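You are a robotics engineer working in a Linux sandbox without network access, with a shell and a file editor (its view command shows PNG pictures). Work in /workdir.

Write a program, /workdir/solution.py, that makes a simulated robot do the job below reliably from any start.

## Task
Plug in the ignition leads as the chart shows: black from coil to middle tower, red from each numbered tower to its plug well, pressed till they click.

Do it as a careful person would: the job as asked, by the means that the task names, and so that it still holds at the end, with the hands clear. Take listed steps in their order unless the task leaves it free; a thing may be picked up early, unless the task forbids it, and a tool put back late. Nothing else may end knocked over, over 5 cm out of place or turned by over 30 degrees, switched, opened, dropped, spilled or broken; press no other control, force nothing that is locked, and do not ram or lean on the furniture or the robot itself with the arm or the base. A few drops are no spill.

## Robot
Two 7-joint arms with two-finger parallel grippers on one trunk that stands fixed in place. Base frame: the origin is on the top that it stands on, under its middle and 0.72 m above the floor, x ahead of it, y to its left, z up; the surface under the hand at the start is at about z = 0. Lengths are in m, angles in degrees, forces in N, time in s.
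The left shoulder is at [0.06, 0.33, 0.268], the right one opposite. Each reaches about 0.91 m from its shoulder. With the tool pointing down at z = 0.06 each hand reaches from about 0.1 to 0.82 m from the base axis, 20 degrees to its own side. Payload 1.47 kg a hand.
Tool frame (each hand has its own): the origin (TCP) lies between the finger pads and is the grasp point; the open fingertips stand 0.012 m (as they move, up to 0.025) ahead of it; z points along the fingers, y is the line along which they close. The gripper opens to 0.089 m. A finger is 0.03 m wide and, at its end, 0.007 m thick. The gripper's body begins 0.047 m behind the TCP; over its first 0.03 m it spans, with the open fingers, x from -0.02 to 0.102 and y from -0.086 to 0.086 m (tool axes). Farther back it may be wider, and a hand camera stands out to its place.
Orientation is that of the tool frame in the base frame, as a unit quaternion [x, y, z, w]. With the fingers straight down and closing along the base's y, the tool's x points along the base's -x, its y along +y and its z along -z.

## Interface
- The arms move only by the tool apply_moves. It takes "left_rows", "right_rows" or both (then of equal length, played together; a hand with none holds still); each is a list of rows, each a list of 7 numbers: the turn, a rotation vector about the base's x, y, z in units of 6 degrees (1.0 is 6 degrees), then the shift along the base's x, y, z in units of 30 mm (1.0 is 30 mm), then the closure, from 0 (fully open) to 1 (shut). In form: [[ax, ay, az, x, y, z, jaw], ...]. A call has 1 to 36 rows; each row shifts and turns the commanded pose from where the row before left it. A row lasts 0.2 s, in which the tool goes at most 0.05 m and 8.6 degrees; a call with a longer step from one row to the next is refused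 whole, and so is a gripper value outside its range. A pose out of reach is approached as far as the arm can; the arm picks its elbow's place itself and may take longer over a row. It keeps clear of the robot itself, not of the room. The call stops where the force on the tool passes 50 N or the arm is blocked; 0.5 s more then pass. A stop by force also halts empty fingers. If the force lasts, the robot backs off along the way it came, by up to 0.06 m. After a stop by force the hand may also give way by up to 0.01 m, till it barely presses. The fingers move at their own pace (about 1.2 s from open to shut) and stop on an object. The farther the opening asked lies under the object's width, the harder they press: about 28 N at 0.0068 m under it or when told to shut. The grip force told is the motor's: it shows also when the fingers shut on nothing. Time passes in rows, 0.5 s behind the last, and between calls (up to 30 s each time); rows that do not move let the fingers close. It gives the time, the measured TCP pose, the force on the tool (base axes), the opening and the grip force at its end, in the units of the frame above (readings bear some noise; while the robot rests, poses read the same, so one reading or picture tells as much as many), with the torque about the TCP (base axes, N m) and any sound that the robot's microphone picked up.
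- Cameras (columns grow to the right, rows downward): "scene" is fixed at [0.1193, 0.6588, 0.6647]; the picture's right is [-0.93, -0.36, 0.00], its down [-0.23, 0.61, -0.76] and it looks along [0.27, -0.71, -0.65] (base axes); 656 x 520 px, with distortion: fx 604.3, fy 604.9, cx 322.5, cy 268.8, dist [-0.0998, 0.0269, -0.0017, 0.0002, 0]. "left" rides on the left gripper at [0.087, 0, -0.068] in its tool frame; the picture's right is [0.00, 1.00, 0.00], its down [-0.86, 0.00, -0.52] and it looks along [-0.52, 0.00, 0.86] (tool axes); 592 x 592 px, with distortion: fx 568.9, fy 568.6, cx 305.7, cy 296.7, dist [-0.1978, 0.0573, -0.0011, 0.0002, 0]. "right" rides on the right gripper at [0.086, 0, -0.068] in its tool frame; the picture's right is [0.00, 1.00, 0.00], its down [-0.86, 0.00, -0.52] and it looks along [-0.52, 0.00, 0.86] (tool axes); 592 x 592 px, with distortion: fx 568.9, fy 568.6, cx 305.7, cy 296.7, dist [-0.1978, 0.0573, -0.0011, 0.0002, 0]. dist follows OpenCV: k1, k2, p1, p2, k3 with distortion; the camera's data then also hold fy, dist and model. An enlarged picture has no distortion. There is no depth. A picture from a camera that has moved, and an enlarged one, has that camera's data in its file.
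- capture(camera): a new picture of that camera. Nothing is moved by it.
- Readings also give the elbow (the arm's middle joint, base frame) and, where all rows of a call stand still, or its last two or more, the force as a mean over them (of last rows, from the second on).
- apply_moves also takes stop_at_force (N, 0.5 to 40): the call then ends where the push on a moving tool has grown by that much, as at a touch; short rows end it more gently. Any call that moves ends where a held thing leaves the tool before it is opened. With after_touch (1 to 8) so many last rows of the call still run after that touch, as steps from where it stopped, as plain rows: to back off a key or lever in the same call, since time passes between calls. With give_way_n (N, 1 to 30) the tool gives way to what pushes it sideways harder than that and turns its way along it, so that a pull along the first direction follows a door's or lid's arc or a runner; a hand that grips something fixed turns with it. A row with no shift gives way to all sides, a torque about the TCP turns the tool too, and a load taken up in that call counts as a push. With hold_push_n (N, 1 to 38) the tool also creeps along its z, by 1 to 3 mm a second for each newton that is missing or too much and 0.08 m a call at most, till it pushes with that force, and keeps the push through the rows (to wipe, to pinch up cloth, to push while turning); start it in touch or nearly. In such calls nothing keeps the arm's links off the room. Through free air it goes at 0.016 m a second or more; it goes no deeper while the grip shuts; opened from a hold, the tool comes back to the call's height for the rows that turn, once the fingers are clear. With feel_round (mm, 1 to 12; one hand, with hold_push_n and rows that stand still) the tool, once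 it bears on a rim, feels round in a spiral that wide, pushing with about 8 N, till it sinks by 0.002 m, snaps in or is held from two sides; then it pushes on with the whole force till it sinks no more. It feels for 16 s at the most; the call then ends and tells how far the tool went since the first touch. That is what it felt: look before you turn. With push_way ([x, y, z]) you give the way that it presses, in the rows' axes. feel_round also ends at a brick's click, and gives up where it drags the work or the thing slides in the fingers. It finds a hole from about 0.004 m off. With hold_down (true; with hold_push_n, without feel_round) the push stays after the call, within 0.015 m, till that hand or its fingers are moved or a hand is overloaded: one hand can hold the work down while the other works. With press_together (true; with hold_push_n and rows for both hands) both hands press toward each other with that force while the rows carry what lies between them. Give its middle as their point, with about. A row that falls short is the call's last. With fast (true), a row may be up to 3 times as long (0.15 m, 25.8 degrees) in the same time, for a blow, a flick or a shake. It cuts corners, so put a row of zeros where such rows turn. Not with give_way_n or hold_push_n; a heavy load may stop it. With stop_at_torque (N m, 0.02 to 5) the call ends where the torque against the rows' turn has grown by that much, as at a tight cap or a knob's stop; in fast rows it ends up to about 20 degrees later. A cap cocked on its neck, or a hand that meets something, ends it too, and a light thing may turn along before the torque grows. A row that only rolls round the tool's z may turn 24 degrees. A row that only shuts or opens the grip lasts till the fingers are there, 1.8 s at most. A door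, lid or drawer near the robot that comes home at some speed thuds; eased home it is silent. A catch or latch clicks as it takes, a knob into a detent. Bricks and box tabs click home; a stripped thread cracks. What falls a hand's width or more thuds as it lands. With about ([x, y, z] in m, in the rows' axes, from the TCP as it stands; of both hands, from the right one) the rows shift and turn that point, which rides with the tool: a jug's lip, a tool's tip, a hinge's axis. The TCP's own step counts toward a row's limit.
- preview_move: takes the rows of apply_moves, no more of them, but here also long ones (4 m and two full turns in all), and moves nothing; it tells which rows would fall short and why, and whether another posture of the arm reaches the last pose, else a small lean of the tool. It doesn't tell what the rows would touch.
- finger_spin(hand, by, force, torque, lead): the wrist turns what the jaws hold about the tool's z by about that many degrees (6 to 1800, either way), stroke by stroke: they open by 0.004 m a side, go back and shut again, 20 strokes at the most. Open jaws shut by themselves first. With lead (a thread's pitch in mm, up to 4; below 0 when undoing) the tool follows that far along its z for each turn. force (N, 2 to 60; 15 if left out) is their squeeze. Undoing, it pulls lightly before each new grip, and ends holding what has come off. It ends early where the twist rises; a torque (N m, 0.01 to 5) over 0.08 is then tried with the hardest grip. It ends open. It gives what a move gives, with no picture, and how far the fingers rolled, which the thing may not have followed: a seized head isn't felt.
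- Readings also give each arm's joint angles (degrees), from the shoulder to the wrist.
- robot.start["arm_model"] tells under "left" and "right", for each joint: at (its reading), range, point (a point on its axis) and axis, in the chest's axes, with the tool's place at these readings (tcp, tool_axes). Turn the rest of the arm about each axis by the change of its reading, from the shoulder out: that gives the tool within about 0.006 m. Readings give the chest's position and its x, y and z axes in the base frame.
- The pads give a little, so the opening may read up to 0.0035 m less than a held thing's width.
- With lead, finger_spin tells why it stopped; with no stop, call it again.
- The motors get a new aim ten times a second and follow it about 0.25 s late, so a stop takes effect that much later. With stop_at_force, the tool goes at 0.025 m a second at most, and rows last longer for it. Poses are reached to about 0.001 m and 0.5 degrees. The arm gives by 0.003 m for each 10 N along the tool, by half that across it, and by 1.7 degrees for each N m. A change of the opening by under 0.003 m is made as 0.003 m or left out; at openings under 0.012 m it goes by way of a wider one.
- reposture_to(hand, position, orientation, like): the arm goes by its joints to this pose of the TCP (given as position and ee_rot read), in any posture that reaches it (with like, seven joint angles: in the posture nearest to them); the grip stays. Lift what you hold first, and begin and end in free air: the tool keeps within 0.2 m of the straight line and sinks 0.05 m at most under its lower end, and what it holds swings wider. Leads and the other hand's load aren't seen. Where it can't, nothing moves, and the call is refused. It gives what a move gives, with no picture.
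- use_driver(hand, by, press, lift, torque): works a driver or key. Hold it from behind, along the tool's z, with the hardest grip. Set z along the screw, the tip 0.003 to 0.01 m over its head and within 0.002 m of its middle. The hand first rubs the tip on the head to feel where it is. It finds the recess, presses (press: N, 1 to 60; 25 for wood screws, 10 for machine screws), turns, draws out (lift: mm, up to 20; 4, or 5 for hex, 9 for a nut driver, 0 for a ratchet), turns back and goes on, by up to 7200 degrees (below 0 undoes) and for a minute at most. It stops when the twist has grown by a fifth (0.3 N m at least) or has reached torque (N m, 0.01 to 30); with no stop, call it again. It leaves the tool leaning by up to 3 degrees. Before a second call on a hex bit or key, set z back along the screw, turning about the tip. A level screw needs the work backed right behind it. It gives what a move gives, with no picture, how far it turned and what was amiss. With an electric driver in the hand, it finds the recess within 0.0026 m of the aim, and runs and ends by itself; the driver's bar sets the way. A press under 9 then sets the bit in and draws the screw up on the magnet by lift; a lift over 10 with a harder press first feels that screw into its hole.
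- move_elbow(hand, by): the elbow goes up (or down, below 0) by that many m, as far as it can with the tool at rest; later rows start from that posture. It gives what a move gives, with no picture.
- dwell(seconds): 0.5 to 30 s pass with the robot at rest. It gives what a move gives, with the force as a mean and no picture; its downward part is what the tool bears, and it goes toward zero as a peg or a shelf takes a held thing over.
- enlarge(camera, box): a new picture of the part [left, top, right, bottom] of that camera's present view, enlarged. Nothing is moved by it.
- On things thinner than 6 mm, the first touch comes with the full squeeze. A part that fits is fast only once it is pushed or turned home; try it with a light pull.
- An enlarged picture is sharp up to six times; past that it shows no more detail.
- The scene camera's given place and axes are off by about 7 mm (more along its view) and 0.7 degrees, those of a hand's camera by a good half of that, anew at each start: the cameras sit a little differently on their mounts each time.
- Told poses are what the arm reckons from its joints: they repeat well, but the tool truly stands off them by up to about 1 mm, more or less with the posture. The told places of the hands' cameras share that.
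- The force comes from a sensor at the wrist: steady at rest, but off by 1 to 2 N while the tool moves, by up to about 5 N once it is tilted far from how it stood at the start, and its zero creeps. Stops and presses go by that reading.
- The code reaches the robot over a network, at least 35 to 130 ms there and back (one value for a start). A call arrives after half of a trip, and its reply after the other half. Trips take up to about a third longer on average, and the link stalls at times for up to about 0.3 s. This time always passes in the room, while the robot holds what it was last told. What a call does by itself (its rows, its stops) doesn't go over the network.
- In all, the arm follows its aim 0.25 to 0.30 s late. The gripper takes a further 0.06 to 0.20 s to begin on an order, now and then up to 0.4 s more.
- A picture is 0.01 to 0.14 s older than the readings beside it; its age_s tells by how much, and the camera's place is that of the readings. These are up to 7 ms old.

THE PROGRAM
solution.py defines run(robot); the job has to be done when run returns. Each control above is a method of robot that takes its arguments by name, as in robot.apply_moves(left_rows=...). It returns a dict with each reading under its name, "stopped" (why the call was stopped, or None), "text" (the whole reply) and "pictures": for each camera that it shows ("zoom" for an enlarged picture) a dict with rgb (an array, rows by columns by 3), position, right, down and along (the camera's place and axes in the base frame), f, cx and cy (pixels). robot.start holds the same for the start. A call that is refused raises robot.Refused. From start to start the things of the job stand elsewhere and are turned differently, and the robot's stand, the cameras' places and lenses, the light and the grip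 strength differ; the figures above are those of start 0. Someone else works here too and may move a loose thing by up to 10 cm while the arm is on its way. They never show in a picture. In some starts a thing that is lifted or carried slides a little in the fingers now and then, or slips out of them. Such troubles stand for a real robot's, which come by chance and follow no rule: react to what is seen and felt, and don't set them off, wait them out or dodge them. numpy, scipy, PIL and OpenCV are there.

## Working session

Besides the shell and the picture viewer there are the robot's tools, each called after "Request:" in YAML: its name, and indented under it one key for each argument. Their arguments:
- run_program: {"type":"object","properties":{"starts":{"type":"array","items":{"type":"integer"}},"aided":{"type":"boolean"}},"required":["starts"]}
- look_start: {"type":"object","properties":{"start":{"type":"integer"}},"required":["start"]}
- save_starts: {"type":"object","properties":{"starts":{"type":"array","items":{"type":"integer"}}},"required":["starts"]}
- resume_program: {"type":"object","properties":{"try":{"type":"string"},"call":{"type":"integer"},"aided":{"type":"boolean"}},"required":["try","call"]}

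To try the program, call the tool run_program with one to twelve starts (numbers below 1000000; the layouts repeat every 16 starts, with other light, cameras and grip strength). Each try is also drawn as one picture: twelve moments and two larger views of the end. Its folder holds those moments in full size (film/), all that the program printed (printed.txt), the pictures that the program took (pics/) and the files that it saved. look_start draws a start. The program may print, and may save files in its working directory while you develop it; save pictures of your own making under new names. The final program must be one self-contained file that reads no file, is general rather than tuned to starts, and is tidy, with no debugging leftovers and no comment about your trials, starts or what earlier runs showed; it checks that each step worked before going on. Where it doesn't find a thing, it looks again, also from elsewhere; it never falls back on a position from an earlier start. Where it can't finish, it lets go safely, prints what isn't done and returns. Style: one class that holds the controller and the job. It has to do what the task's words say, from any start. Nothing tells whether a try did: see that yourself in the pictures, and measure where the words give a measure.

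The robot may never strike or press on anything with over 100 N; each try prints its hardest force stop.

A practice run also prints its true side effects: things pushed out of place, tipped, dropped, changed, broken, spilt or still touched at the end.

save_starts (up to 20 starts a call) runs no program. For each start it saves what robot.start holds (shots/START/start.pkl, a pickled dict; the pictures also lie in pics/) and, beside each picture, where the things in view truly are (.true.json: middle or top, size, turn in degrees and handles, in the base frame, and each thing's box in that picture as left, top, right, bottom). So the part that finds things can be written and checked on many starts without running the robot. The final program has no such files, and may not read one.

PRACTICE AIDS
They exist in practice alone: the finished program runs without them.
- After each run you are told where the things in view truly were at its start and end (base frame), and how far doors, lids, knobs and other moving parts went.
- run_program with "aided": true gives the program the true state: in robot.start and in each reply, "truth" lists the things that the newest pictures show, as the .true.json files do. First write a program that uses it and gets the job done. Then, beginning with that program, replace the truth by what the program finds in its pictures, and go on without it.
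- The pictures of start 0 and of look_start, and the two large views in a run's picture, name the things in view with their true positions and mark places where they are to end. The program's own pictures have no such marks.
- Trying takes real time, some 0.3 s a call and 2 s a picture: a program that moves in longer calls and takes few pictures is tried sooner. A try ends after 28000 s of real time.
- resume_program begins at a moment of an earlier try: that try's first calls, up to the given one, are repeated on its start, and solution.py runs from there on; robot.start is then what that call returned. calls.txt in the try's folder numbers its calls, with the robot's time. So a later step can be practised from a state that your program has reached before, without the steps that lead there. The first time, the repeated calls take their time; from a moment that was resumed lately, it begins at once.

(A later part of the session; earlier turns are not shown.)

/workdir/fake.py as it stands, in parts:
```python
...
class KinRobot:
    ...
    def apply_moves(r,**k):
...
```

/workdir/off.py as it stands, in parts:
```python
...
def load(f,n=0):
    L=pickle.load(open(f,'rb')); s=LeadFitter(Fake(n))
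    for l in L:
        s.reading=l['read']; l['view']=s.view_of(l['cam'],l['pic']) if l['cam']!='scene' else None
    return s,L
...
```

```bash
cd /workdir && cat src/10_motion.py
```

```text
    # ------------------------------------------------------------------ straight moves

    def pose(self, hand):
        return (np.array(self.reading[hand + "_position"]),
                Rotation.from_quat(self.reading[hand + "_ee_rot"]).as_matrix())

    def joints(self, hand):
        return np.radians(self.reading[hand + "_joint angles"])

    def force(self, hand):
        return np.array(self.reading[hand + "_wrist_force"])

    def shift(self, hand, by, spin=(0, 0, 0), pace=0.03, **options):
        """Shift and turn the commanded pose, by at most `pace` metres a row."""
        by, spin = np.asarray(by, float), np.asarray(spin, float)
        count = int(np.clip(np.ceil(max(np.linalg.norm(by) / pace, np.linalg.norm(spin) / 7)), 1, 36))
        row = [*(spin / count / 6).tolist(), *(by / count / 0.03).tolist(), self.jaw[hand]]
        self.reading = self.robot.apply_moves(**{hand + "_rows": [row] * count}, **options)
        return not self.reading["stopped"]

    def go_straight(self, hand, place, axes, **options):
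        """Move in a line; tells whether the hand got there."""
        now, now_axes = self.pose(hand)
        self.shift(hand, place - now, turn_between(now_axes, axes), **options)
        return self.is_at(hand, place, axes)

    def is_at(self, hand, place, axes, within=0.003):
        now, now_axes = self.pose(hand)
        return (np.linalg.norm(place - now) < within
                and np.linalg.norm(turn_between(now_axes, axes)) < 700 * within)

    def set_opening(self, hand, opening):
        jaw = float(1 - opening / FULL_OPENING)
        if jaw != self.jaw[hand]:
            self.jaw[hand] = jaw
            self.shift(hand, (0, 0, 0))

    # ------------------------------------------------------------------ the arms and the room

    def read_arm(self, hand):
        start = self.robot.start
        model, chest = start["arm_model"][hand], np.array(start["chest axes"])
        points = np.array(model["point"] + [model["tcp"]]) @ chest + start["chest position"]
        axes = unit(np.array(model["axis"]) @ chest)
        low, high = np.radians(np.clip(np.transpose(model["range"]), -MOST_BEND, MOST_BEND))
        return Record(zero=np.radians(model["at"]), low=low, high=high, points=points, axes=axes,
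                      cross=np.array([np.cross(np.eye(3), axis) for axis in axes]),
                      tool=Rotation.from_matrix((np.array(model["tool_axes"]) @ chest).T).as_matrix())

    def forward(self, hand, postures):
        """For many postures: the TCP, the tool's axes, and each joint's point and axis."""
        arm = self.arms[hand]
        angles = (np.atleast_2d(postures) - arm.zero)[:, :, None, None]
        turns = np.eye(3) + np.sin(angles) * arm.cross + (1 - np.cos(angles)) * (arm.cross @ arm.cross)
        frame = np.tile(np.eye(3), (len(angles), 1, 1))
        point = np.tile(arm.points[0], (len(angles), 1))
        points, axes = [], []
        for joint in range(7):
            points.append(point)
            axes.append(frame @ arm.axes[joint])
            frame = frame @ turns[:, joint]
            point = point + frame @ (arm.points[joint + 1] - arm.points[joint])
        return point, frame @ arm.tool, np.stack(points, 1), np.stack(axes, 1)

    def solve(self, hand, place, axes, seeds):
        """The postures that the seeds lead to at a pose, and how far each is from being singular."""
        arm, postures = self.arms[hand], seeds
        for _ in range(22):
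            tcp, tool, points, joint_axes = self.forward(hand, postures)
            miss = np.hstack([place - tcp, 0.3 * np.radians(turn_between(tool, axes))])
            effect = np.concatenate([np.cross(joint_axes, tcp[:, None] - points), 0.3 * joint_axes], 2)
            normal = effect.transpose(0, 2, 1) @ effect
            step = (effect @ np.linalg.solve(normal + 1e-4 * np.eye(6), miss[..., None]))[..., 0]
            step /= np.maximum(1, np.abs(step).max(1, keepdims=True) / 0.6)
            postures = np.clip(postures + step, arm.low + 0.08, arm.high - 0.08)
        there = np.linalg.norm(miss, axis=1) < 1e-3
        return postures[there], np.sqrt(np.abs(np.linalg.eigvalsh(normal[there])[:, 0]))

    def balls(self, hand, postures):
        """Balls that cover the hand, the forearm and the upper arm: their middles and radii."""
        tcp, tool, points, axes = self.forward(hand, postures)
        shoulder, elbow, wrist = points[:, 1], points[:, 3], points[:, 5]
        crook = wrist + axes[:, 4] * ((elbow - wrist) * axes[:, 4]).sum(1, keepdims=True)
        links = [wrist + share * (crook - wrist) for share in (0, 0.25, 0.5, 0.75)]
        links += [elbow, (elbow + shoulder) / 2]
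        on_hand = tcp[:, None] + HAND_BALLS[:, :3] @ tool.transpose(0, 2, 1)
        return (np.concatenate([on_hand, np.stack(links, 1)], 1),
                np.r_[HAND_BALLS[:, 3], 0.075, 0.06, 0.06, 0.075, 0.09, 0.075])

    def room_distance(self, points):
        """How far points are from the table, the robot's mast, the rig, what stands beside it, the chart
        and the wall."""
        gaps = [points[..., 2],
                box_distance(points, (-0.05, 0, 0), (0.11, 0.05, 0.13)),
                box_distance(points, (-0.1, 0, 0.5), (0.1, 0.03, 0.5))]
        if self.rig:
            local = (points - self.rig.place) @ self.rig.axes
            gaps += [box_distance(local, *RIG_BASE), rig_parts_distance(local)]
            first = self.first_rig or self.rig
            aside, behind, height = np.moveaxis((points - first.place) @ first.axes - (0, 0.045, 0), -1, 0)
            gaps += [np.maximum(0.44 - np.abs(aside), height - 0.08),
                     np.maximum(0.47 * height - 0.883 * behind, height - 0.27), 0.22 - behind]
        return np.min(gaps, 0)

    def clearances(self, hand, postures, things, margin=0.0):
        """For each posture, the least gaps of the hand and of the arm: to the robot itself and, beyond a
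        margin, to the room and to `things` (balls)."""
        middles, radii = self.balls(hand, postures)
        gaps = [self.room_distance(middles) - radii - margin]
        for side in HANDS:
            offset = middles[:, :-4] - self.arms[side].points[0]
            offset[..., 2] = np.maximum(offset[..., 2], 0)
            gaps.append(np.linalg.norm(offset, axis=-1) - 0.064 - radii[:-4])
        if len(things):
            square = ((middles ** 2).sum(-1)[..., None] - 2 * middles @ things[:, :3].T
                      + (things[:, :3] ** 2).sum(-1))
            gaps.append((np.sqrt(np.abs(square)) - things[:, 3]).min(-1) - radii - margin)
        parts = [part for gap in gaps for part in np.hsplit(gap, [len(HAND_BALLS)])]
        camera_to_forearm = np.linalg.norm(middles[:, -6:-2] - middles[:, 11:12], axis=-1) - 0.075
        return np.column_stack([part.min(1) for part in (*parts, camera_to_forearm)])

    def other_arm(self, hand):
        middles, radii = self.balls(OTHER[hand], self.joints(OTHER[hand]))
        return np.c_[middles[0], radii + 0.005]

    # ------------------------------------------------------------------ planned moves

    @staticmethod
    def stop(place, axes, things=(), margin=None, play=0.0):
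        """A pose on a route, and what to keep off on the way there. With a `margin` the way may be any
        that keeps so far off; without, it is a line. The tool may stand about `play` degrees otherwise."""
        return Record(place=np.asarray(place, float), axes=axes, things=things, margin=margin, play=play)

    def likeness_to_refused(self, hand, postures):
        return ramp(np.abs(postures[..., None, :] - self.refused[hand]).max(-1), 0.6, 0.2).sum(-1)

    def postures_at(self, hand, stop, near):
        """Different postures that reach a stop clear of everything, the easiest first, and their discomfort."""
        arm, near = self.arms[hand], np.atleast_2d(near)
        low = np.maximum(arm.low, np.radians([-90, -70, -120, 20, -175, -95, -175]))
        high = np.minimum(arm.high, np.radians([130, 70, 120, 175, 175, 130, 175]))
        around = self.random.choice(near, 120) + self.random.normal(0, 0.3, (120, 7))
        seeds = np.vstack([near, around, self.random.uniform(low, high, (250, 7))])
        swings = Rotation.from_rotvec(self.random.normal(0, stop.play, (len(seeds), 3)), degrees=True)
        postures, ease = self.solve(hand, stop.place, swings.as_matrix() @ stop.axes, seeds)
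        if not len(postures):
            return postures, ease
        gap = self.clearances(hand, postures, stop.things).min(1)
        room = np.minimum(postures - arm.low, arm.high - postures)
        _, tool, points, _ = self.forward(hand, postures)
        elbow, swing = points[:, 3, 2], np.linalg.norm(turn_between(stop.axes, tool), axis=1)
        fold = np.linalg.norm(self.balls(hand, postures)[0][:, -4] - arm.points[0] + 0.15 * UP, axis=1)
        cost = (1.5 * ramp(room, 0.4, 0.08).sum(1) ** 2 + 2 * ramp(elbow, 0.52, 0.25)
                + ramp(ease, 0.08, 0.02) + 0.5 * ramp(gap, 0.03, 0) + (swing / 30) ** 2
                + ramp(np.abs(postures[:, [0, 2]]), 1.7, 3).sum(1) + 2 * ramp(postures[:, 3], 2.6, 3.1) ** 2
                + 3 * ramp(fold, 0.365, 0.335) + 5 * self.likeness_to_refused(hand, postures))
        chosen = []
        for index in np.argsort(cost):
            if gap[index] > 0 and (np.abs(postures[chosen] - postures[index]).max(1) > 0.15).all():
                chosen.append(index)
        return postures[chosen], cost[chosen]

    def discomfort(self, hand, pose):
        """How hard a pose is on the arm; infinite if it is out of reach."""
        return min(self.postures_at(hand, self.stop(*pose), self.joints(hand))[1], default=np.inf)

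    def keeps_line(self, hand, starts, ends):
        """For pairs of postures: whether turning the joints evenly keeps the tool near its line."""
        (first, first_axes), (last, last_axes) = self.forward(hand, starts)[:2], self.forward(hand, ends)[:2]
        good = np.abs(starts[:, None, :4] - ends[:, :4]).max(-1) < 1.2
        for share in (0.5, 0.25, 0.75):
            a, b = np.nonzero(good)
            if len(a):
                tcp, tool = self.forward(hand, starts[a] + share * (ends[b] - starts[a]))[:2]
                off = tcp - first[a] - share * (last[b] - first[a])
                swing = turn_between(first_axes[a], tool) - share * turn_between(first_axes[a], last_axes[b])
                good[a, b] = ((np.linalg.norm(off, axis=1) < 0.02 + 0.2 * np.linalg.norm(last[b] - first[a], axis=1))
                              & (np.linalg.norm(swing, axis=1) < 18))
        return good

    def leg_is_clear(self, hand, start, end, stop):
        """Whether turning the joints evenly keeps the arm clear, by a margin that grows from both ends."""
        if stop.margin == ANY_WAY:
            return True
        postures = np.linspace(start, end, 4 + int(np.abs(end - start).max() / 0.08))
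        tcp = self.forward(hand, postures)[0]
        from_ends = np.linalg.norm(tcp - tcp[[0, -1], None], axis=-1, keepdims=True).min(0)
        gaps = self.clearances(hand, postures, stop.things, np.minimum(0.25 * from_ends, stop.margin or 0))
        return (gaps >= np.minimum(gaps[0] - 0.003, 0)).all()

    def plan(self, hand, stops, ahead=()):
        """The easiest chain of postures through the stops that leaves a way on through the stops
        `ahead`, and its cost, or None."""
        count, stops = len(stops), [*stops, *ahead]
        layers, costs = [self.joints(hand)[None]], []
        weight = np.array([1, 1, 0.8, 0.8, 0.5, 0.6, 0.4])
        for stop in stops:
            postures, discomfort = self.postures_at(hand, stop, layers[-1])
            if not len(postures):
                return None
            travel = np.linalg.norm((layers[-1][:, None] - postures) * weight, axis=-1)
            effort = 0.5 * travel
            if stop.margin is None:
                effort = np.where(self.keeps_line(hand, layers[-1], postures), travel ** 2, np.inf)
            reached = np.flatnonzero(np.isfinite(effort).any(0))[:150]
            if not len(reached):
                return None
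            costs.append((effort + (0.3 if stop.play else 1) * discomfort)[:, reached])
            layers.append(postures[reached])
        checked = set()
        for _ in range(250):
            total, back = np.zeros(1), []
            for cost in costs:
                back.append((total[:, None] + cost).argmin(0))
                total = (total[:, None] + cost).min(0)
            if not np.isfinite(total.min()):
                return None
            chain = [total.argmin()]
            for best in reversed(back):
                chain.insert(0, best[chain[0]])
            for leg, (a, b) in enumerate(zip(chain, chain[1:])):
                if (leg, a, b) not in checked:
                    if not self.leg_is_clear(hand, layers[leg][a], layers[leg + 1][b], stops[leg]):
                        costs[leg][a, b] = np.inf
                        costs[leg][:, b] += 0.05
                        break
                    checked.add((leg, a, b))
            else:
                postures = [layer[index] for layer, index in zip(layers[1:], chain[1:])]
                return Record(legs=list(zip(stops[:count], postures)), cost=total.min())
        return None

    def go_by_joints(self, hand, posture):
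        """Turn the joints evenly to a posture; tells whether the arm took it."""
        start = self.joints(hand)
        count = int(np.ceil(np.abs((posture - start) / [1, 1, 1.2, 1.2, 2, 1.5, 2.8]).max() + 1e-6))
        for share in np.arange(1, count + 1) / count:
            target = start + share * (posture - start)
            (place,), (axes,) = self.forward(hand, target)[:2]
            try:
                self.reading = self.robot.reposture_to(
                    hand=hand, position=place.tolist(), like=np.degrees(target).tolist(),
                    orientation=Rotation.from_matrix(axes).as_quat().tolist())
            except self.robot.Refused:
                self.refused[hand] = np.vstack([self.refused[hand], posture])
                return False
            self.check_grips()
            if not self.is_at(hand, place, axes, 0.015):
                raise RuntimeError(f"the {hand} arm did not get to its place")
            if np.abs(self.joints(hand) - target).max() > 0.5:
                return False
        return True

    def follow(self, hand, route, plan_afresh):
        """Go by a route, and by a new one whenever the arm does not take a posture as planned; tells
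        whether the hand got through."""
        for _ in range(8):
            if not route:
                break
            for stop, posture in route.legs:
                if not self.go_by_joints(hand, posture):
                    if stop.margin is None:
                        (place,), (axes,) = self.forward(hand, posture)[:2]
                        self.go_straight(hand, place, axes, pace=0.01, stop_at_force=10)
                        self.check_grips()
                    break
            goal = route.legs[-1][0]
            if self.is_at(hand, goal.place, goal.axes, 0.015):
                return True
            route = plan_afresh()
        return False

    def stops_along(self, poses, things, play, count):
        """Stops along the lines from each pose to the next, at least `count` a line. The poses
        themselves are to be met exactly."""
        stops = []
        for start, end in zip(poses, poses[1:]):
            length = max(np.linalg.norm(end[0] - start[0]) / 0.18, np.linalg.norm(turn_between(start[1], end[1])) / 50)
            steps = max(count, int(length) + 1)
            stops += [self.stop(*pose_between(start, end, share), things, play=play * (share < 1))
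                      for share in np.arange(1, steps + 1) / steps]
        return stops

    def plan_travel(self, hand, place, axes, then=()):
        """Plan an empty hand's way to a pose, in a posture from which the stops `then` can follow."""
        things = self.things_near(hand)
        if not self.plan(hand, [self.stop(place, axes, things, ANY_WAY)], then):
            return None
        now, now_axes = self.pose(hand)
        back = self.stop(now - 0.07 * now_axes[:, 2], now_axes, things, play=8)
        best = None
        for margin in (0.04, 0.01):
            rise = self.stop([*back.place[:2], max(now[2] + 0.05, 0.32)], now_axes, things, margin, 20)
            above = self.stop([*(place - 0.08 * axes[:, 2])[:2], max(place[2] + 0.05, 0.3)], axes, things, margin, 20)
            aside = self.stop((0.33, 0.3 * SIDE[hand], 0.38), leaning(180, 0), things, margin, 20)
            goal = self.stop(place, axes, things, margin)
            for detours in ([[]], [[back], [above], [rise], [back, rise]],
                            [[rise, above], [rise, aside, above], [aside]]):
                best = cheapest([best, *(self.plan(hand, [*detour, goal], then) for detour in detours)])
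                if best and not self.likeness_to_refused(hand, best.legs[-1][1]):
                    return best
        return best

    def travel(self, hand, place, axes):
        """Take an empty hand to a pose; tells whether there was a way."""
        plan = partial(self.plan_travel, hand, place, axes)
        return self.is_at(hand, place, axes, 0.015) or self.follow(hand, plan(), plan)

    def things_near(self, hand):
        """Balls that cover the other arm and the leads that are off the table."""
        things = [self.other_arm(hand)]
        if self.held[OTHER[hand]]:
            things.append(self.hanging)
        for lead in LEADS:
            ends = [Record(place=self.socket(name), axis=-UP) for name in lead.values() if name in self.plugged]
            if len(ends) == 1 and self.held[OTHER[hand]]:
                ends.append(self.held_boot(OTHER[hand]))
            if len(ends) == 2:
                things.append(cable_balls(*ends, SOCKETS[lead[hand]].kind, 0.01))
        return np.vstack(things)

    def park(self, hand):
        if not self.travel(hand, np.array([0.3, 0.45 * SIDE[hand], 0.3]), leaning(-110 * SIDE[hand], 10)):
            raise RuntimeError(f"the {hand} arm has no way aside")
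```

```bash
cd /workdir && for f in $(grep -l "ease_rig_off" runs/*/log.txt); do echo "== $f"; grep "ease_rig_off" $f | tr -s ' ' | cut -c1-230; done; cat runs/029_start441/printed.txt | tail -5; sed -n 20,32p runs/029_start441/calls.txt
```

```text
== runs/017_start25/log.txt
 21 35 > ease_rig_off left
 23 43 . apply left [299.8 449.7 299.5] F [-0.2 -0.3 -0.1] w 4.4/88.8 [ 5 -41 -27 135 -9 88 56] ['ease_rig_off']
 24 46 . repos left [397.9 171.4 252.6] F [-0.3 0.2 -0.3] w 4.4/88.8 [-13 -41 36 148 24 51 -49] ['ease_rig_off']
 24 46 REFUSED reposture_to left [ -31. -42. 100. 160. 57. 14. -154.] it found no way there; nothing moved ease_rig_off
 25 48 . repos left [369.6 183. 266.8] F [0. 0.3 0. ] w 4.4/88.8 [ 35 -40 -3 150 -15 54 -51] ['ease_rig_off']
 26 50 . repos left [372.2 161.7 183.8] F [ 0.3 0.3 -0.2] w 4.4/88.8 [ 79 -38 -41 154 -52 56 -54] ['ease_rig_off']
 27 52 . repos left [342. 106. 58.6] F [0. 0. 0.1] w 4.4/88.8 [129 -36 -83 156 -90 58 -55] ['ease_rig_off']
 28 56 . apply left [375.3 110.2 58.4] F [-4.8 -0.5 0.3] w 4.4/88.8 [129 -36 -88 153 -93 56 -59] ['ease_rig_off']
 29 57 . apply left [338.6 104.8 79. ] F [-0.1 0.2 -0.3] w 4.4/88.8 [124 -36 -75 157 -86 59 -58] ['ease_rig_off']
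 49 87 > ease_rig_off left
 51 96 . apply left [300. 450.1 299.9] F [0.2 0.3 0. ] w 3.2/88.8 [ 2 -40 -25 135 -8 88 54] ['ease_rig_off']
 52 99 . repos left [402.8 179.4 245.8] F [ 0.2 0.2 -0.4] w 3.2/88.8 [-14 -40 37 148 22 50 -48] ['ease_rig_off']
 52 99 REFUSED reposture_to left [ -31. -41. 100. 160. 55. 13. -152.] it found no way there; nothing moved ease_rig_off
 53 101 . repos left [379. 177.5 251. ] F [-0.1 0.4 -0.2] w 3.2/88.8 [ 34 -37 -3 151 -14 51 -50] ['ease_rig_off']
 54 102 . repos left [373.5 150.3 167.7] F [ 0.3 -0.2 -0.5] w 3.2/88.8 [ 78 -32 -40 154 -50 50 -54] ['ease_rig_off']
 55 104 . repos left [342. 105.1 57.7] F [-0.1 0.5 -0.2] w 3.2/88.8 [127 -27 -82 156 -87 49 -55] ['ease_rig_off']
 56 108 . apply left [377. 110.1 58. ] F [-3.5 0.2 0.6] w 3.2/88.8 [130 -26 -89 152 -88 46 -60] ['ease_rig_off']
 57 110 . apply left [338.5 104. 78.2] F [ 0.1 0.1 -0.4] w 3.2/88.8 [120 -28 -72 157 -83 52 -58] ['ease_rig_off']
== runs/019_start9/log.txt
 22 36 > ease_rig_off left
 24 44 . apply left [300.3 450. 300. ] F [-0.1 0. 0. ] w 3.5/88.7 [ 2 -40 -24 135 -7 88 54] ['ease_rig_off']
 25 47 . repos left [399.4 173. 248.1] F [0. 0. 0.1] w 3.5/88.7 [-15 -41 38 147 26 51 -51] ['ease_rig_off']
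 25 47 REFUSED reposture_to left [ -31. -42. 100. 160. 58. 14. -154.] it found no way there; nothing moved ease_rig_off
 26 49 . repos left [390.1 164.5 228.3] F [-0.3 -0.1 0.6] w 3.5/88.7 [ 27 -31 3 151 -10 45 -52] ['ease_rig_off']
 27 51 . repos left [376.2 132.3 139. ] F [-0.2 0. 0.1] w 3.5/88.7 [ 67 -20 -30 154 -43 39 -56] ['ease_rig_off']
 28 52 . repos left [341.2 104.8 58.4] F [-0.1 0. 0.1] w 3.5/88.7 [108 -8 -63 157 -78 32 -58] ['ease_rig_off']
 29 56 . apply left [387.8 112.9 56.4] F [-11.1 1.1 -0.8] w 4.1/88.7 [104 3 -67 152 -73 20 -66] ['ease_rig_off']
 30 58 . apply left [353.5 106.4 78.8] F [ 0. -0.2 0. ] w 3.5/88.7 [106 -15 -63 156 -77 38 -63] ['ease_rig_off']
== runs/021_start105/log.txt
 22 34 > ease_rig_off left
 24 42 . apply left [300.3 449.9 300.1] F [-0.2 -0.1 0. ] w 4.5/88.7 [ 8 -42 -29 135 -10 88 57] ['ease_rig_off']
 25 45 . repos left [402.8 187.3 246.2] F [-0.1 0.2 0.5] w 4.5/88.7 [-12 -40 35 148 18 49 -44] ['ease_rig_off']
 25 45 REFUSED reposture_to left [ -31. -37. 98. 161. 47. 10. -146.] it found no way there; nothing moved ease_rig_off
 26 47 . repos left [375.6 188. 260.5] F [0. 0.3 0.4] w 4.5/88.7 [ 35 -39 -4 151 -18 53 -48] ['ease_rig_off']
 27 49 . repos left [374.2 160.1 179.8] F [-0.1 0.1 0. ] w 4.5/88.7 [ 80 -37 -41 154 -53 55 -52] ['ease_rig_off']
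 28 50 . repos left [341. 104. 58.9] F [0. 0.4 0.3] w 4.5/88.7 [129 -35 -83 156 -90 57 -55] ['ease_rig_off']
 29 55 . apply left [385.4 111.3 57.5] F [-13.6 -1.5 1. ] w 3.5/88.7 [129 -36 -90 152 -94 54 -60] ['ease_rig_off']
 30 56 . apply left [353.2 108. 78.3] F [-0.2 0.2 -0.2] w 4.0/88.7 [123 -36 -77 156 -88 57 -59] ['ease_rig_off']
== runs/022_start201/log.txt
 21 33 > ease_rig_off left
 23 41 . apply left [299.9 450.1 300. ] F [-0.2 -0.1 -0.5] w 3.7/88.7 [ 5 -40 -27 135 -9 88 56] ['ease_rig_off']
 24 44 . repos left [396.7 170.7 253.8] F [ 0.6 -0.8 0.5] w 3.7/88.7 [-12 -41 36 147 24 52 -49] ['ease_rig_off']
 24 44 REFUSED reposture_to left [ -30. -43. 99. 160. 57. 15. -154.] it found no way there; nothing moved ease_rig_off
 25 45 . repos left [388.6 163.7 229.3] F [ 0.6 -0.3 0.5] w 3.7/88.7 [ 29 -31 1 150 -11 46 -52] ['ease_rig_off']
 26 47 . repos left [375.1 132.4 138.8] F [ 0.7 -0.3 0.7] w 3.7/88.7 [ 68 -20 -31 154 -44 39 -55] ['ease_rig_off']
 27 49 . repos left [341.5 106.7 58.4] F [ 0.7 -0.6 0.7] w 3.7/88.7 [108 -9 -64 157 -78 32 -58] ['ease_rig_off']
 28 53 . apply left [387.3 111.4 57.5] F [-12.2 -2.8 1.5] w 3.7/88.7 [105 2 -68 152 -73 20 -67] ['ease_rig_off']
 29 55 . apply left [354.1 107.4 78.8] F [ 0.7 -0.7 1. ] w 4.1/88.7 [106 -16 -63 156 -77 38 -63] ['ease_rig_off']
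== runs/022_start217/log.txt
 21 34 > ease_rig_off left
 23 42 . apply left [299.6 450.1 300.2] F [ 0. -0.2 -0.2] w 4.4/88.9 [ 5 -41 -27 135 -9 88 56] ['ease_rig_off']
 24 45 . repos left [396.3 168.9 254.2] F [ 0.1 -0.1 0. ] w 4.4/88.9 [-12 -42 36 148 24 51 -49] ['ease_rig_off']
 24 45 REFUSED reposture_to left [ -30. -43. 100. 160. 58. 14. -154.] it found no way there; nothing moved ease_rig_off
 25 47 . repos left [366.5 181.3 267.1] F [0.1 0.2 0.2] w 4.4/88.9 [ 35 -41 -3 150 -14 55 -51] ['ease_rig_off']
 26 48 . repos left [370.3 160.5 182.9] F [ 0.2 0.3 -0.1] w 4.4/88.9 [ 80 -38 -41 154 -51 56 -54] ['ease_rig_off']
 27 50 . repos left [341. 105.2 58.6] F [0.5 0.1 0.2] w 4.4/88.9 [130 -35 -83 156 -90 58 -54] ['ease_rig_off']
 28 54 . apply left [386. 112.8 57.5] F [-13.6 3.4 2.7] w 5.2/88.9 [130 -36 -90 151 -93 55 -61] ['ease_rig_off']
 29 56 . apply left [353.5 107.1 78.4] F [ 0.4 0.1 -0.1] w 4.4/88.9 [124 -36 -78 156 -88 58 -59] ['ease_rig_off']
== runs/026_start409/log.txt
 21 34 > ease_rig_off left
 23 42 . apply left [299.8 449.8 300.5] F [-0.1 -0.5 -0.1] w 3.4/88.9 [ 2 -40 -25 135 -7 88 54] ['ease_rig_off']
 24 48 . repos left [301.8 97.5 299.7] F [ 0.1 -0.5 0.4] w 3.4/88.9 [ 58 -41 1 147 -28 64 -93] ['ease_rig_off']
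 25 49 . repos left [341.1 105.2 57.4] F [-0.1 -1.3 0.8] w 3.4/88.9 [ 73 -4 -29 157 -76 27 -58] ['ease_rig_off']
 26 54 . apply left [385. 113.7 55.2] F [-0.1 -0.8 0.4] w 4.2/88.9 [ 68 1 -32 153 -76 21 -63] ['ease_rig_off']
 26 54 NOTE left ['ease_rig_off'] ['stopped in row 18 (left hand): the force on the tool passed its limit at 50 N (the readings are from after the stop); the commanded pose is now the measured one']
 27 55 . apply left [344.9 107.5 74.9] F [ 0. -0.8 0.2] w 4.2/88.9 [ 71 -9 -28 158 -71 29 -65] ['ease_rig_off']
== runs/029_start441/log.txt
 21 37 > ease_rig_off left
 23 46 . apply left [300.1 450.5 299.9] F [ 0. -0.1 -0.2] w 4.7/88.7 [ 5 -41 -27 135 -9 88 56] ['ease_rig_off']
 24 52 . repos left [302.6 98.2 300.2] F [ 0.1 0.1 -0.5] w 4.7/88.7 [ 62 -34 1 141 -32 73 -98] ['ease_rig_off']
 25 54 . repos left [342.4 105.2 57.3] F [ 0. 0. -0.3] w 4.7/88.7 [ 70 -4 -26 157 -75 26 -58] ['ease_rig_off']
 26 60 . apply left [386.6 111.4 58.3] F [-4.2 1.5 4.4] w 4.7/88.7 [ 66 1 -29 152 -76 22 -63] ['ease_rig_off']
 26 60 NOTE left ['ease_rig_off'] ['stopped in row 27 (left hand): the force on the tool passed its limit at 94 N (the readings are from after the stop); the commanded pose is now the measured one']
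 27 61 . apply left [346.9 105.6 78.2] F [ 0.2 0.1 -0.8] w 4.7/88.7 [ 69 -9 -25 158 -70 29 -65] ['ease_rig_off']
All leads are plugged in.
plugged 8 real 1593 s
20 37.4 s reposture_to
21 37.6 s capture
22 44.4 s reposture_to
23 46.5 s apply_moves
24 51.7 s reposture_to
25 53.5 s reposture_to
26 59.6 s apply_moves
27 61.3 s apply_moves
28 64.8 s reposture_to
29 66.9 s apply_moves
30 67.1 s capture
31 69.0 s reposture_to
32 69.1 s capture
```

View /workdir/runs/029_start441/film.png

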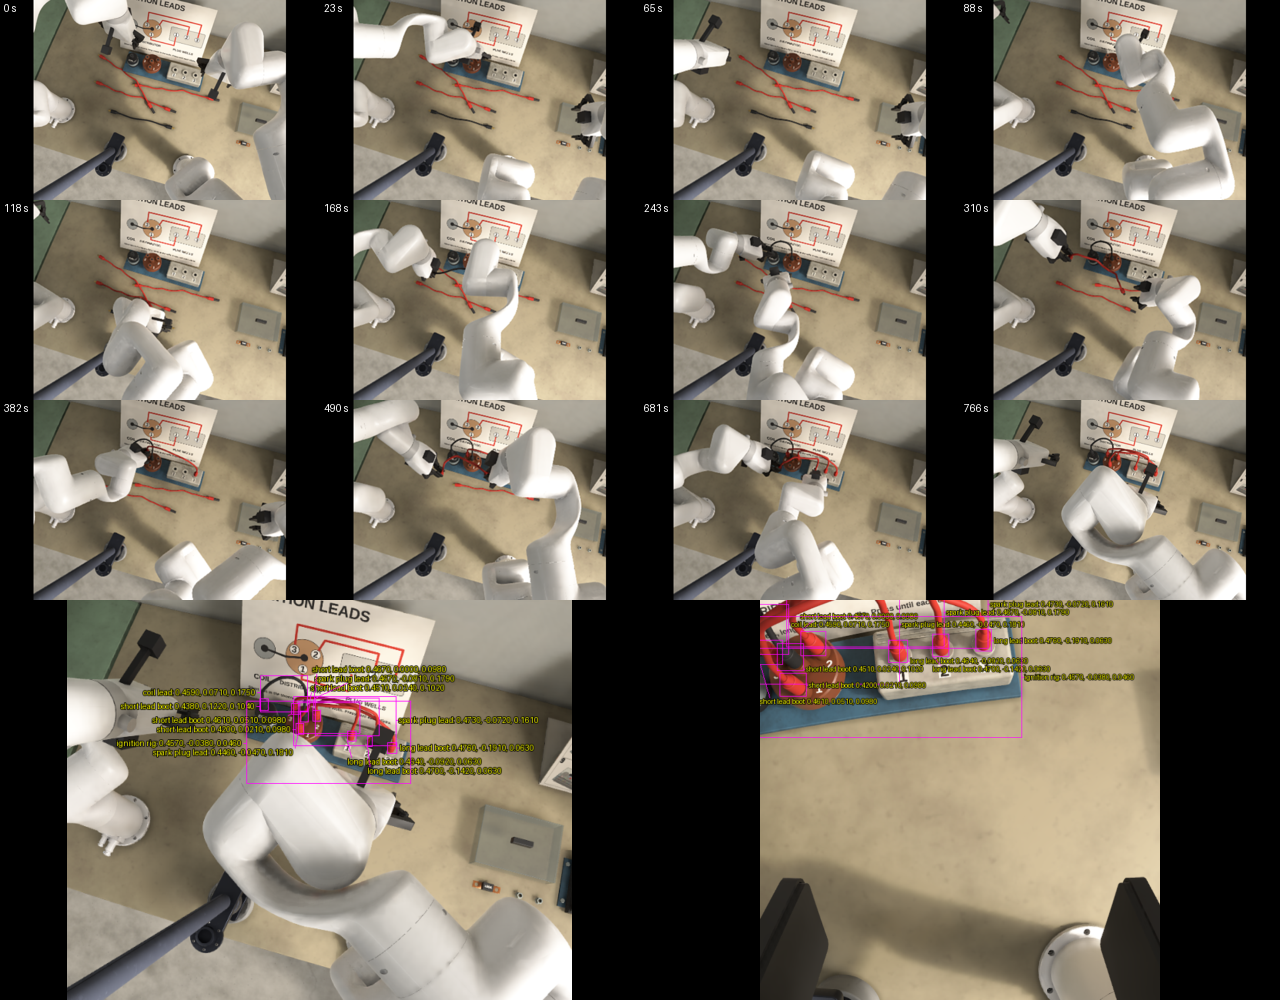

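```bash
cd /workdir && ls runs | grep -E '^(018|028|025)'; for d in runs/018*; do echo == $d; cat $d/printed.txt | cut -c1-200 | head -70; done; sed -n '/^def run/,$p' runs/018*/solution.py | tail -40
```

```text
018_start25
028_start418
== runs/018_start25
[370.3 109.4  59. ] [0.0, 0.3, -0.5] None None
[373.2 109.5  58.6] [-0.1, 0.2, -0.2] None None
[375.3 109.7  58.4] [-2.4, -0.4, -0.1] None None
[375.9 110.   58.3] [-6.8, 1.3, 1.8] None None
[378.  110.9  57.5] [-8.6, 0.8, -0.3] None None
[378.3 111.1  57.6] [-13.8, 0.1, 1.1] None None
[379.6 111.   57.7] [-17.6, 2.0, 2.9] None None
[379.8 111.1  57.8] [-21.4, 1.9, 4.3] None None
[386.6 112.6  57.7] [-14.2, 2.8, 2.3] None None
[389.7 112.5  57.8] [-15.0, 2.2, 1.9] None None
[392.8 113.1  58.1] [-14.2, 1.4, 2.2] None None
[360.  107.9  89. ] [-0.1, 0.6, -0.8] None None
def run(robot):
    d=np.array([33.3,4.2,0]); d/=np.linalg.norm(d)
    def go(v,n,**k):
        r=robot.apply_moves(left_rows=[[0,0,0,*(np.array(v)/n/.03).tolist(),.955]]*n,**k)
        print(np.round(np.array(r['left_position'])*1000,1),r['left_wrist_force'],r['stopped'],r.get('heard'))
    go(d*.028,4)
    for i in range(10): go(d*.003,2)
    go(-d*.04+[0,0,.03],4)
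    robot.capture(camera='left'); robot.capture(camera='scene')
```

```bash
cd /workdir && cat tail.py | head -120; cat mk.py build.sh; python3 - <<'E'
import pickle
L=pickle.load(open('runs/029_start441/log.pkl','rb'))
print(type(L), len(L))
E
```

```text
# ======================================================= DEV TAIL
import pickle,time,traceback
np.set_printoptions(suppress=True,linewidth=250,precision=1)
def true_boots(T):
    out=[];C=[(np.array(c),t['name']) for t in T or () if 'corners' in t and 'lead' in t['name'] for c in t['corners']]
    for t in T or ():
        if 'boot' in t['name'] and C:
            c=np.array(t['centre']); want=.032 if 'long' in t['name'] else .0232; e,n=min(C,key=lambda e:abs(np.linalg.norm(e[0]-c)-want))
            if np.linalg.norm(e-c)>.04: continue
            d=unit(c-e); k='long' if 'long' in t['name'] else 'black' if 'coil' in n else 'short'
            out.append(Record(kind=k,place=c+d*(.003 if k=='long' else .0115),axis=d))
    return out
class Spy:
    def __init__(r,robot): r.r=robot; r.start=robot.start; r.Refused=robot.Refused; r.truth=robot.start.get('truth'); r.pics=[]; r.n=0; r.f=open('log.txt','w'); r.last=robot.start; r.stack=[]
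    def say(r,*a): print('%3d %5.0f'%(r.n,r.last['clock']),*a,file=r.f,flush=True)
    def __getattr__(r,name):
        def call(**k):
            try: o=getattr(r.r,name)(**k)
            except r.Refused as e: r.say('REFUSED',name,k.get('hand'),np.round(k.get('like',0)),str(e)[:60],'/'.join(r.stack)); raise
            r.n+=1
            if name in('capture','enlarge'):
                r.truth=o.get('truth'); p=dict(o['pictures']['zoom' if name=='enlarge' else k['camera']])
                p['rgb']=cv2.imencode('.png',p['rgb'])[1]
                r.pics.append(dict(n=r.n,tag='/'.join(r.stack),cam=k['camera'],pic=p,truth=r.truth,read={a:b for a,b in r.last.items() if a not in('pictures','truth')},state=pickle.dumps({a:getattr(r.s,a) for a in('held','mount','table_colour','rig','plugged','heading')})))
            else:
                r.last=o; h=k.get('hand') or ('left' if 'left_rows' in k else 'right')
                x=[l for l in o['text'].split('\n') if not l.startswith(('left_','right_','chest','clock','left joints','right joints','truth','stops so far'))]
                r.say('  .',name[:5],h,np.array(o[h+'_position'])*1000,'F',np.array(o[h+'_wrist_force']),'w %.1f/%.1f'%(o['left_width']*1000,o['right_width']*1000),np.round(o[h+'_joint angles']).astype(int),r.stack[-1:])
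                if x and 'changed by as much' not in str(x): r.say('NOTE',h,r.stack[-1:],str(x)[:230])
            return o
        return call
class Dev(LeadFitter):
    def press_home(s,hand,name,rest):
        o=super().press_home(hand,name,rest)
        if s.robot.truth:
            t=s.tip_showing(hand,name)
            s.robot.say(' seat',name,'tip %.1f'%(t*1000),[(b.place-s.socket(name))*1000 for b in true_boots(s.robot.truth) if np.linalg.norm(b.place-s.socket(name))<.02])
        return o
    def fault(s,name,phase,hand):
        if (name,phase) in s.faults:
            s.faults.remove((name,phase)); s.robot.say('TROUBLE FAULT',name,phase,hand)
            if phase=='lost': s.rig_is_sure=False; raise RuntimeError('lost')
            if phase=='lay': s.lay_down([l for l in LEADS if name in l.values()][0]); raise RuntimeError('laid')
            s.set_opening(hand,.03); s.reading=s.robot.dwell(seconds=2); s.set_opening(hand,0); s.check_grips(); raise RuntimeError('fault')
    def bring_to_socket(s,hand,lead):
        s.fault(lead[hand],'wait',hand)
        super().bring_to_socket(hand,lead)
        s.fault(lead[hand],'over',hand); s.fault(lead[hand],'other',OTHER[hand]); s.fault(lead[hand],'lay',hand); s.fault(lead[hand],'lost',hand)
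    def fit_lead(s,lead):
        assert super().fit_lead(lead),'lead failed'
        return True
    def take_hanging(s,hand,lead):
        if (lead['left'],'show') in s.faults:
            h=OTHER[hand]; s.park(hand); s.carry(h,s.showing_pose(h,lead)); s.fault(lead['left'],'show',h)
        super().take_hanging(hand,lead)
    def enter(s,hand,name):
        o=super().enter(hand,name); s.fault(name,'in',hand); return o
    def spot_rig(s,views):
        o=super().spot_rig(views)
        if s.rig: s.robot.say(' spot_rig off',o and '%.1f'%(1000*max(np.linalg.norm(s.socket(n,o)-s.socket(n)) for n in SOCKETS)))
        return o
    def see_held(s,hand,own,side):
        b=super().see_held(hand,own,side); s.robot.say(' held',s.scores[-3:],s.err(b,own.place-b.place)); return b
    scores=[]
    def err(s,b,deep):
        B=true_boots(s.robot.truth)
        if not B: return ''
        t=min(B,key=lambda t:np.linalg.norm(t.place-b.place)); F=frame_of(b.axis,deep)
        return 'err(ax,lat,deep) %s ang %s'%((b.place-t.place)@F*1000,np.degrees((b.axis-t.axis)@F)[1:])
    def fit_boot(s,views,boot,deep,*a,**k):
        b=super().fit_boot(views,boot,deep,*a,**k)
        s.scores.append(round(float(b.score),2))
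        if s.robot.stack[-1] not in('lying_boots','boots_around','aim'): s.robot.say(' fit',len(views),b.kind,b.place*1000,b.axis*100,'%.2f'%b.score,s.err(b,views[-1 if 'take' in s.robot.stack else 0].place-b.place))
        return b
def traced(name):
    f=getattr(Dev,name)
    def g(s,*a,**k):
        r=s.robot; quiet=name in('lying_boots','boots_around','look_at','park','carry','fit_rig','approach','let_go','survey','tip_showing','press','check_rig','watch','bring_to_socket','enter')
        if not quiet: r.say('>',name,*[x for x in a if isinstance(x,str)])
        r.stack.append(name)
        try: o=f(s,*a,**k)
        except RuntimeError as e:
            if not getattr(e,'said',0): r.say('TROUBLE',e,'/'.join(r.stack)); e.said=1
            raise
        finally: r.stack.pop()
        if name=='aim':
            h=a[0]; g=s.held[h]; T=[t for t in r.truth or () if 'rig' in t['name']]
            r.say(' aim',getattr(s,'last_aim',''),'grip',(g.place-GRIP.place)@frame_of(GRIP.axis,GRIP_SIDE)*1000,'piv %.1f'%np.degrees(g.axis@GRIP_SIDE),'rig',s.rig.place*1000,'%.1f'%heading_of(s.rig.axes[:,0]),T and (T[0]['centre'],T[0]['yaw']))
        elif name in('lying_boots','boots_around'): r.say(' ',name,[(b.kind,(b.place*1000).round().astype(int).tolist(),round(float(b.score),2)) for b in o])
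        elif name=='fit_rig': r.say(' fit_rig',o and (o.place*1000,round(heading_of(o.axes[:,0]),2)),{h:m*1000 for h,m in s.mount.items()} if k else '')
        elif name=='look_at' and o is None: r.say(' NO LOOK',a[0],r.stack)
        elif name in('press_home','take','approach','enter','press'): r.say(' <',name,o)
        return o
    setattr(Dev,name,g)
for _n in 'find_rig enter press watch bring_to_socket check_sockets unplug survey fit_rig pick_up take_hanging take approach plug aim press_home lying_boots boots_around look_at park carry tip_showing let_go tidy take_loose lay_down check_rig check_seats take_loose_end ease_rig_off hand_back'.split():
    if hasattr(Dev,_n): traced(_n)
def run(robot):
    r=Spy(robot); s=r.s=Dev(r); s.faults=list(FAULTS.get(tuple(np.round(robot.start['pictures']['scene']['position'],3).tolist()),())); t=time.time()
    for a,b in s.faults:
        if b[0]=='h': SOCKETS[a].headings=(int(b[1:]),)
        if b[0]=='W': globals()['WAITING']=(WAITING[int(b[1:])],)
    try: s.run()
    except Exception: r.say(traceback.format_exc()); print(traceback.format_exc()[-600:])
    finally: pickle.dump(r.pics,open('log.pkl','wb')); print('plugged',len(s.plugged),'real %.0f s'%(time.time()-t))

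FAULTS={}
"""mk.py '25:coil/wait,tower 3/over;...' -> builds solution.py with dev tail and faults"""
import sys,pickle,numpy as np,os
F={}
for part in filter(None,(sys.argv[1] if len(sys.argv)>1 else '').split(';')):
    n,f=part.split(':'); s=pickle.load(open('shots/%d/start.pkl'%int(n),'rb'))
    k=tuple(np.round(s['pictures']['scene']['position'],3).tolist()); assert k not in F,n
    full=lambda a:{'m':'middle tower','c':'coil'}.get(a) or {'t':'tower ','w':'well '}[a[0]]+a[1]
    F[k]=[(full(x.split('/')[0]),x.split('/')[1]) for x in f.split(',')]
open('tail.py','w').write(open('dev.py').read()+'\nFAULTS=%r\n'%F); os.system('./build.sh tail.py')
#!/bin/bash
# build.sh [tail.py]
cd /workdir; cat src/[0-9]*.py $1 > solution.py; python3 -m pyflakes solution.py 2>/dev/null | head; python3 -c "import ast;ast.parse(open('solution.py').read())"; wc -l solution.py
<class 'list'> 70
```

```bash
cd /workdir && cat > solution.py <<'E'
import numpy as np
def run(robot):
    a=np.radians(8.71); d=np.array([np.cos(a),np.sin(a),0])
    def go(v,n,**k):
        r=robot.apply_moves(left_rows=[[0,0,0,*(np.array(v)/n/.03).tolist(),.955]]*n,**k)
        print(np.round(np.array(r['left_position'])*1000,1),r['left_wrist_force'],r['left_wrist_torque'],np.round(r['left_joint angles']),r['stopped'],r.get('heard'))
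    go(d*.030,4)
    robot.capture(camera='left'); robot.capture(camera='scene')
    for i in range(27): go(d*.001,1)
    robot.capture(camera='left'); robot.capture(camera='scene')
    go(-d*.04+[0,0,.03],4)
    robot.capture(camera='left'); robot.capture(camera='scene')
E
```

```text
(no output)
```

Request:
resume_program:
  try: "029_start441"
  call: 25

```text
start 441: the program ran to its end; ended at 84 s after 35 calls; force stops 0; side effects: none; picture: runs/030_start441/film.png
truly, at the start (base frame, m): coil lead middle [0.181, -0.042, 0.005]; short lead boot middle [0.159, 0.096, 0.009], turned 19.0 degrees; short lead boot middle [0.204, -0.18, 0.009], turned -173.0 degrees; spark plug lead middle [0.378, -0.129, 0.005]; short lead boot middle [0.328, 0.049, 0.008], turned 18.0 degrees; long lead boot middle [0.418, -0.318, 0.008], turned -169.0 degrees; spark plug lead middle [0.269, 0.046, 0.005]; short lead boot middle [0.258, 0.23, 0.009], turned 5.0 degrees; long lead boot middle [0.28, -0.147, 0.009], turned -174.0 degrees; spark plug lead middle [0.344, 0.106, 0.011]; short lead boot middle [0.39, 0.283, 0.009], turned -13.0 degrees; long lead boot middle [0.253, -0.06, 0.01], turned 164.0 degrees; ignition chart middle [0.607, 0.031, 0.133], turned -81.0 degrees; ignition rig middle [0.45, -0.04, 0.049], turned -81.0 degrees; fuse box lid middle [0.399, -0.559, 0.03], turned -81.0 degrees; main fuse middle [0.278, -0.532, 0.006], turned -81.0 degrees
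truly, at the end (base frame, m): coil lead middle [0.181, -0.042, 0.005]; short lead boot middle [0.159, 0.096, 0.009], turned 19.0 degrees; short lead boot middle [0.204, -0.18, 0.009], turned -173.0 degrees; spark plug lead middle [0.378, -0.129, 0.005]; short lead boot middle [0.327, 0.049, 0.009], turned 18.0 degrees; long lead boot middle [0.418, -0.318, 0.009], turned -169.0 degrees; spark plug lead middle [0.269, 0.046, 0.005]; short lead boot middle [0.258, 0.23, 0.009], turned 3.0 degrees; long lead boot middle [0.28, -0.147, 0.009], turned -177.0 degrees; spark plug lead middle [0.343, 0.106, 0.012]; long lead boot middle [0.253, -0.06, 0.009], turned 149.0 degrees; ignition rig middle [0.46, -0.037, 0.046], turned -84.0 degrees; ignition chart middle [0.61, 0.031, 0.133], turned -82.0 degrees; fuse box lid middle [0.399, -0.559, 0.03], turned -81.0 degrees; main fuse middle [0.278, -0.532, 0.006], turned -81.0 degrees
75.1 109.8  57.9] [-5.5, -0.2, 0.9] [0.04, -0.06, 0.04] [ 67.  -0. -29. 154. -76.  23. -62.] None None
[376.2 110.5  57.5] [-5.5, -0.2, -0.1] [0.02, -0.05, 0.05] [ 67.  -0. -29. 154. -76.  23. -62.] None None
[376.3 110.6  57.4] [-7.6, -0.4, 1.5] [0.02, -0.05, 0.06] [ 67.  -0. -29. 154. -76.  22. -62.] None None
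[376.4 110.7  57.4] [-9.6, -0.6, 2.3] [0.01, -0.03, 0.05] [ 67.  -0. -29. 154. -76.  22. -62.] None None
[376.5 110.6  57.4] [-12.4, 0.1, 3.6] [0.02, -0.03, 0.1] [ 67.  -0. -29. 154. -76.  22. -63.] None None
[376.6 110.6  57.4] [-14.3, -0.1, 4.1] [0.05, -0.02, 0.11] [ 67.  -0. -29. 154. -76.  22. -63.] None None
[376.7 110.7  57.4] [-16.1, -0.6, 4.7] [0.06, 0.0, 0.11] [ 67.  -0. -29. 154. -76.  22. -63.] None None
[376.7 110.7  57.4] [-16.2, -0.5, 4.6] [0.04, -0.01, 0.1] [ 67.  -0. -29. 154. -76.  22. -63.] None None
[376.6 110.8  57.2] [-18.1, -1.0, 5.1] [0.03, 0.01, 0.11] [ 67.  -0. -29. 154. -76.  22. -63.] None None
[379.  111.9  56.7] [-15.6, -0.5, 3.4] [0.07, 0.04, 0.11] [ 66.   0. -29. 153. -76.  22. -63.] None None
[379.1 111.9  56.8] [-18.1, -0.5, 4.0] [0.05, 0.07, 0.13] [ 66.   0. -29. 153. -76.  22. -64.] None None
[379.2 111.9  56.8] [-19.9, -0.7, 4.5] [0.05, 0.09, 0.14] [ 66.   0. -29. 153. -76.  22. -64.] None None
[379.3 112.   56.8] [-21.7, -0.9, 5.0] [0.03, 0.09, 0.12] [ 66.   0. -29. 153. -75.  22. -64.] None None
[385.9 113.8  56. ] [-9.5, -0.3, 0.3] [-0.02, 0.07, 0.06] [ 66.   1. -29. 152. -76.  21. -64.] None None
[385.7 114.5  56.1] [-11.7, 0.1, 0.3] [0.05, 0.06, 0.07] [ 66.   1. -30. 153. -76.  21. -64.] None None
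[385.7 114.5  56.1] [-14.7, 1.4, 1.9] [0.03, 0.08, 0.1] [ 66.   1. -30. 153. -76.  21. -64.] None None
[385.7 114.4  56.1] [-14.6, 1.4, 1.7] [0.04, 0.08, 0.1] [ 66.   1. -30. 153. -76.  21. -64.] None None
[385.7 114.5  56.2] [-16.5, 0.9, 2.2] [0.06, 0.08, 0.1] [ 66.   1. -30. 153. -76.  21. -64.] None None
[387.3 114.8  56.4] [-16.9, 1.6, 4.3] [0.06, 0.04, 0.12] [ 65.   1. -30. 153. -76.  20. -64.] None None
[387.3 114.9  56.4] [-19.1, 1.4, 5.4] [0.06, 0.04, 0.12] [ 65.   1. -30. 153. -76.  20. -64.] None None
[390.6 115.1  56.4] [-0.8, -0.6, -0.2] [0.02, -0.03, 0.01] [ 65.   2. -30. 152. -76.  21. -65.] stopped in row 1 (left hand): the held thing left the tool; the commanded pose is now the measured one None
[391.  114.8  56.2] [-2.8, -0.1, 0.5] [0.02, -0.05, 0.01] [ 65.   2. -30. 152. -76.  20. -65.] None None
[351.6 109.2  86.1] [0.0, 0.1, -0.7] [0.0, -0.06, 0.0] [ 68. -10. -25. 158. -67.  30. -70.] None None
```

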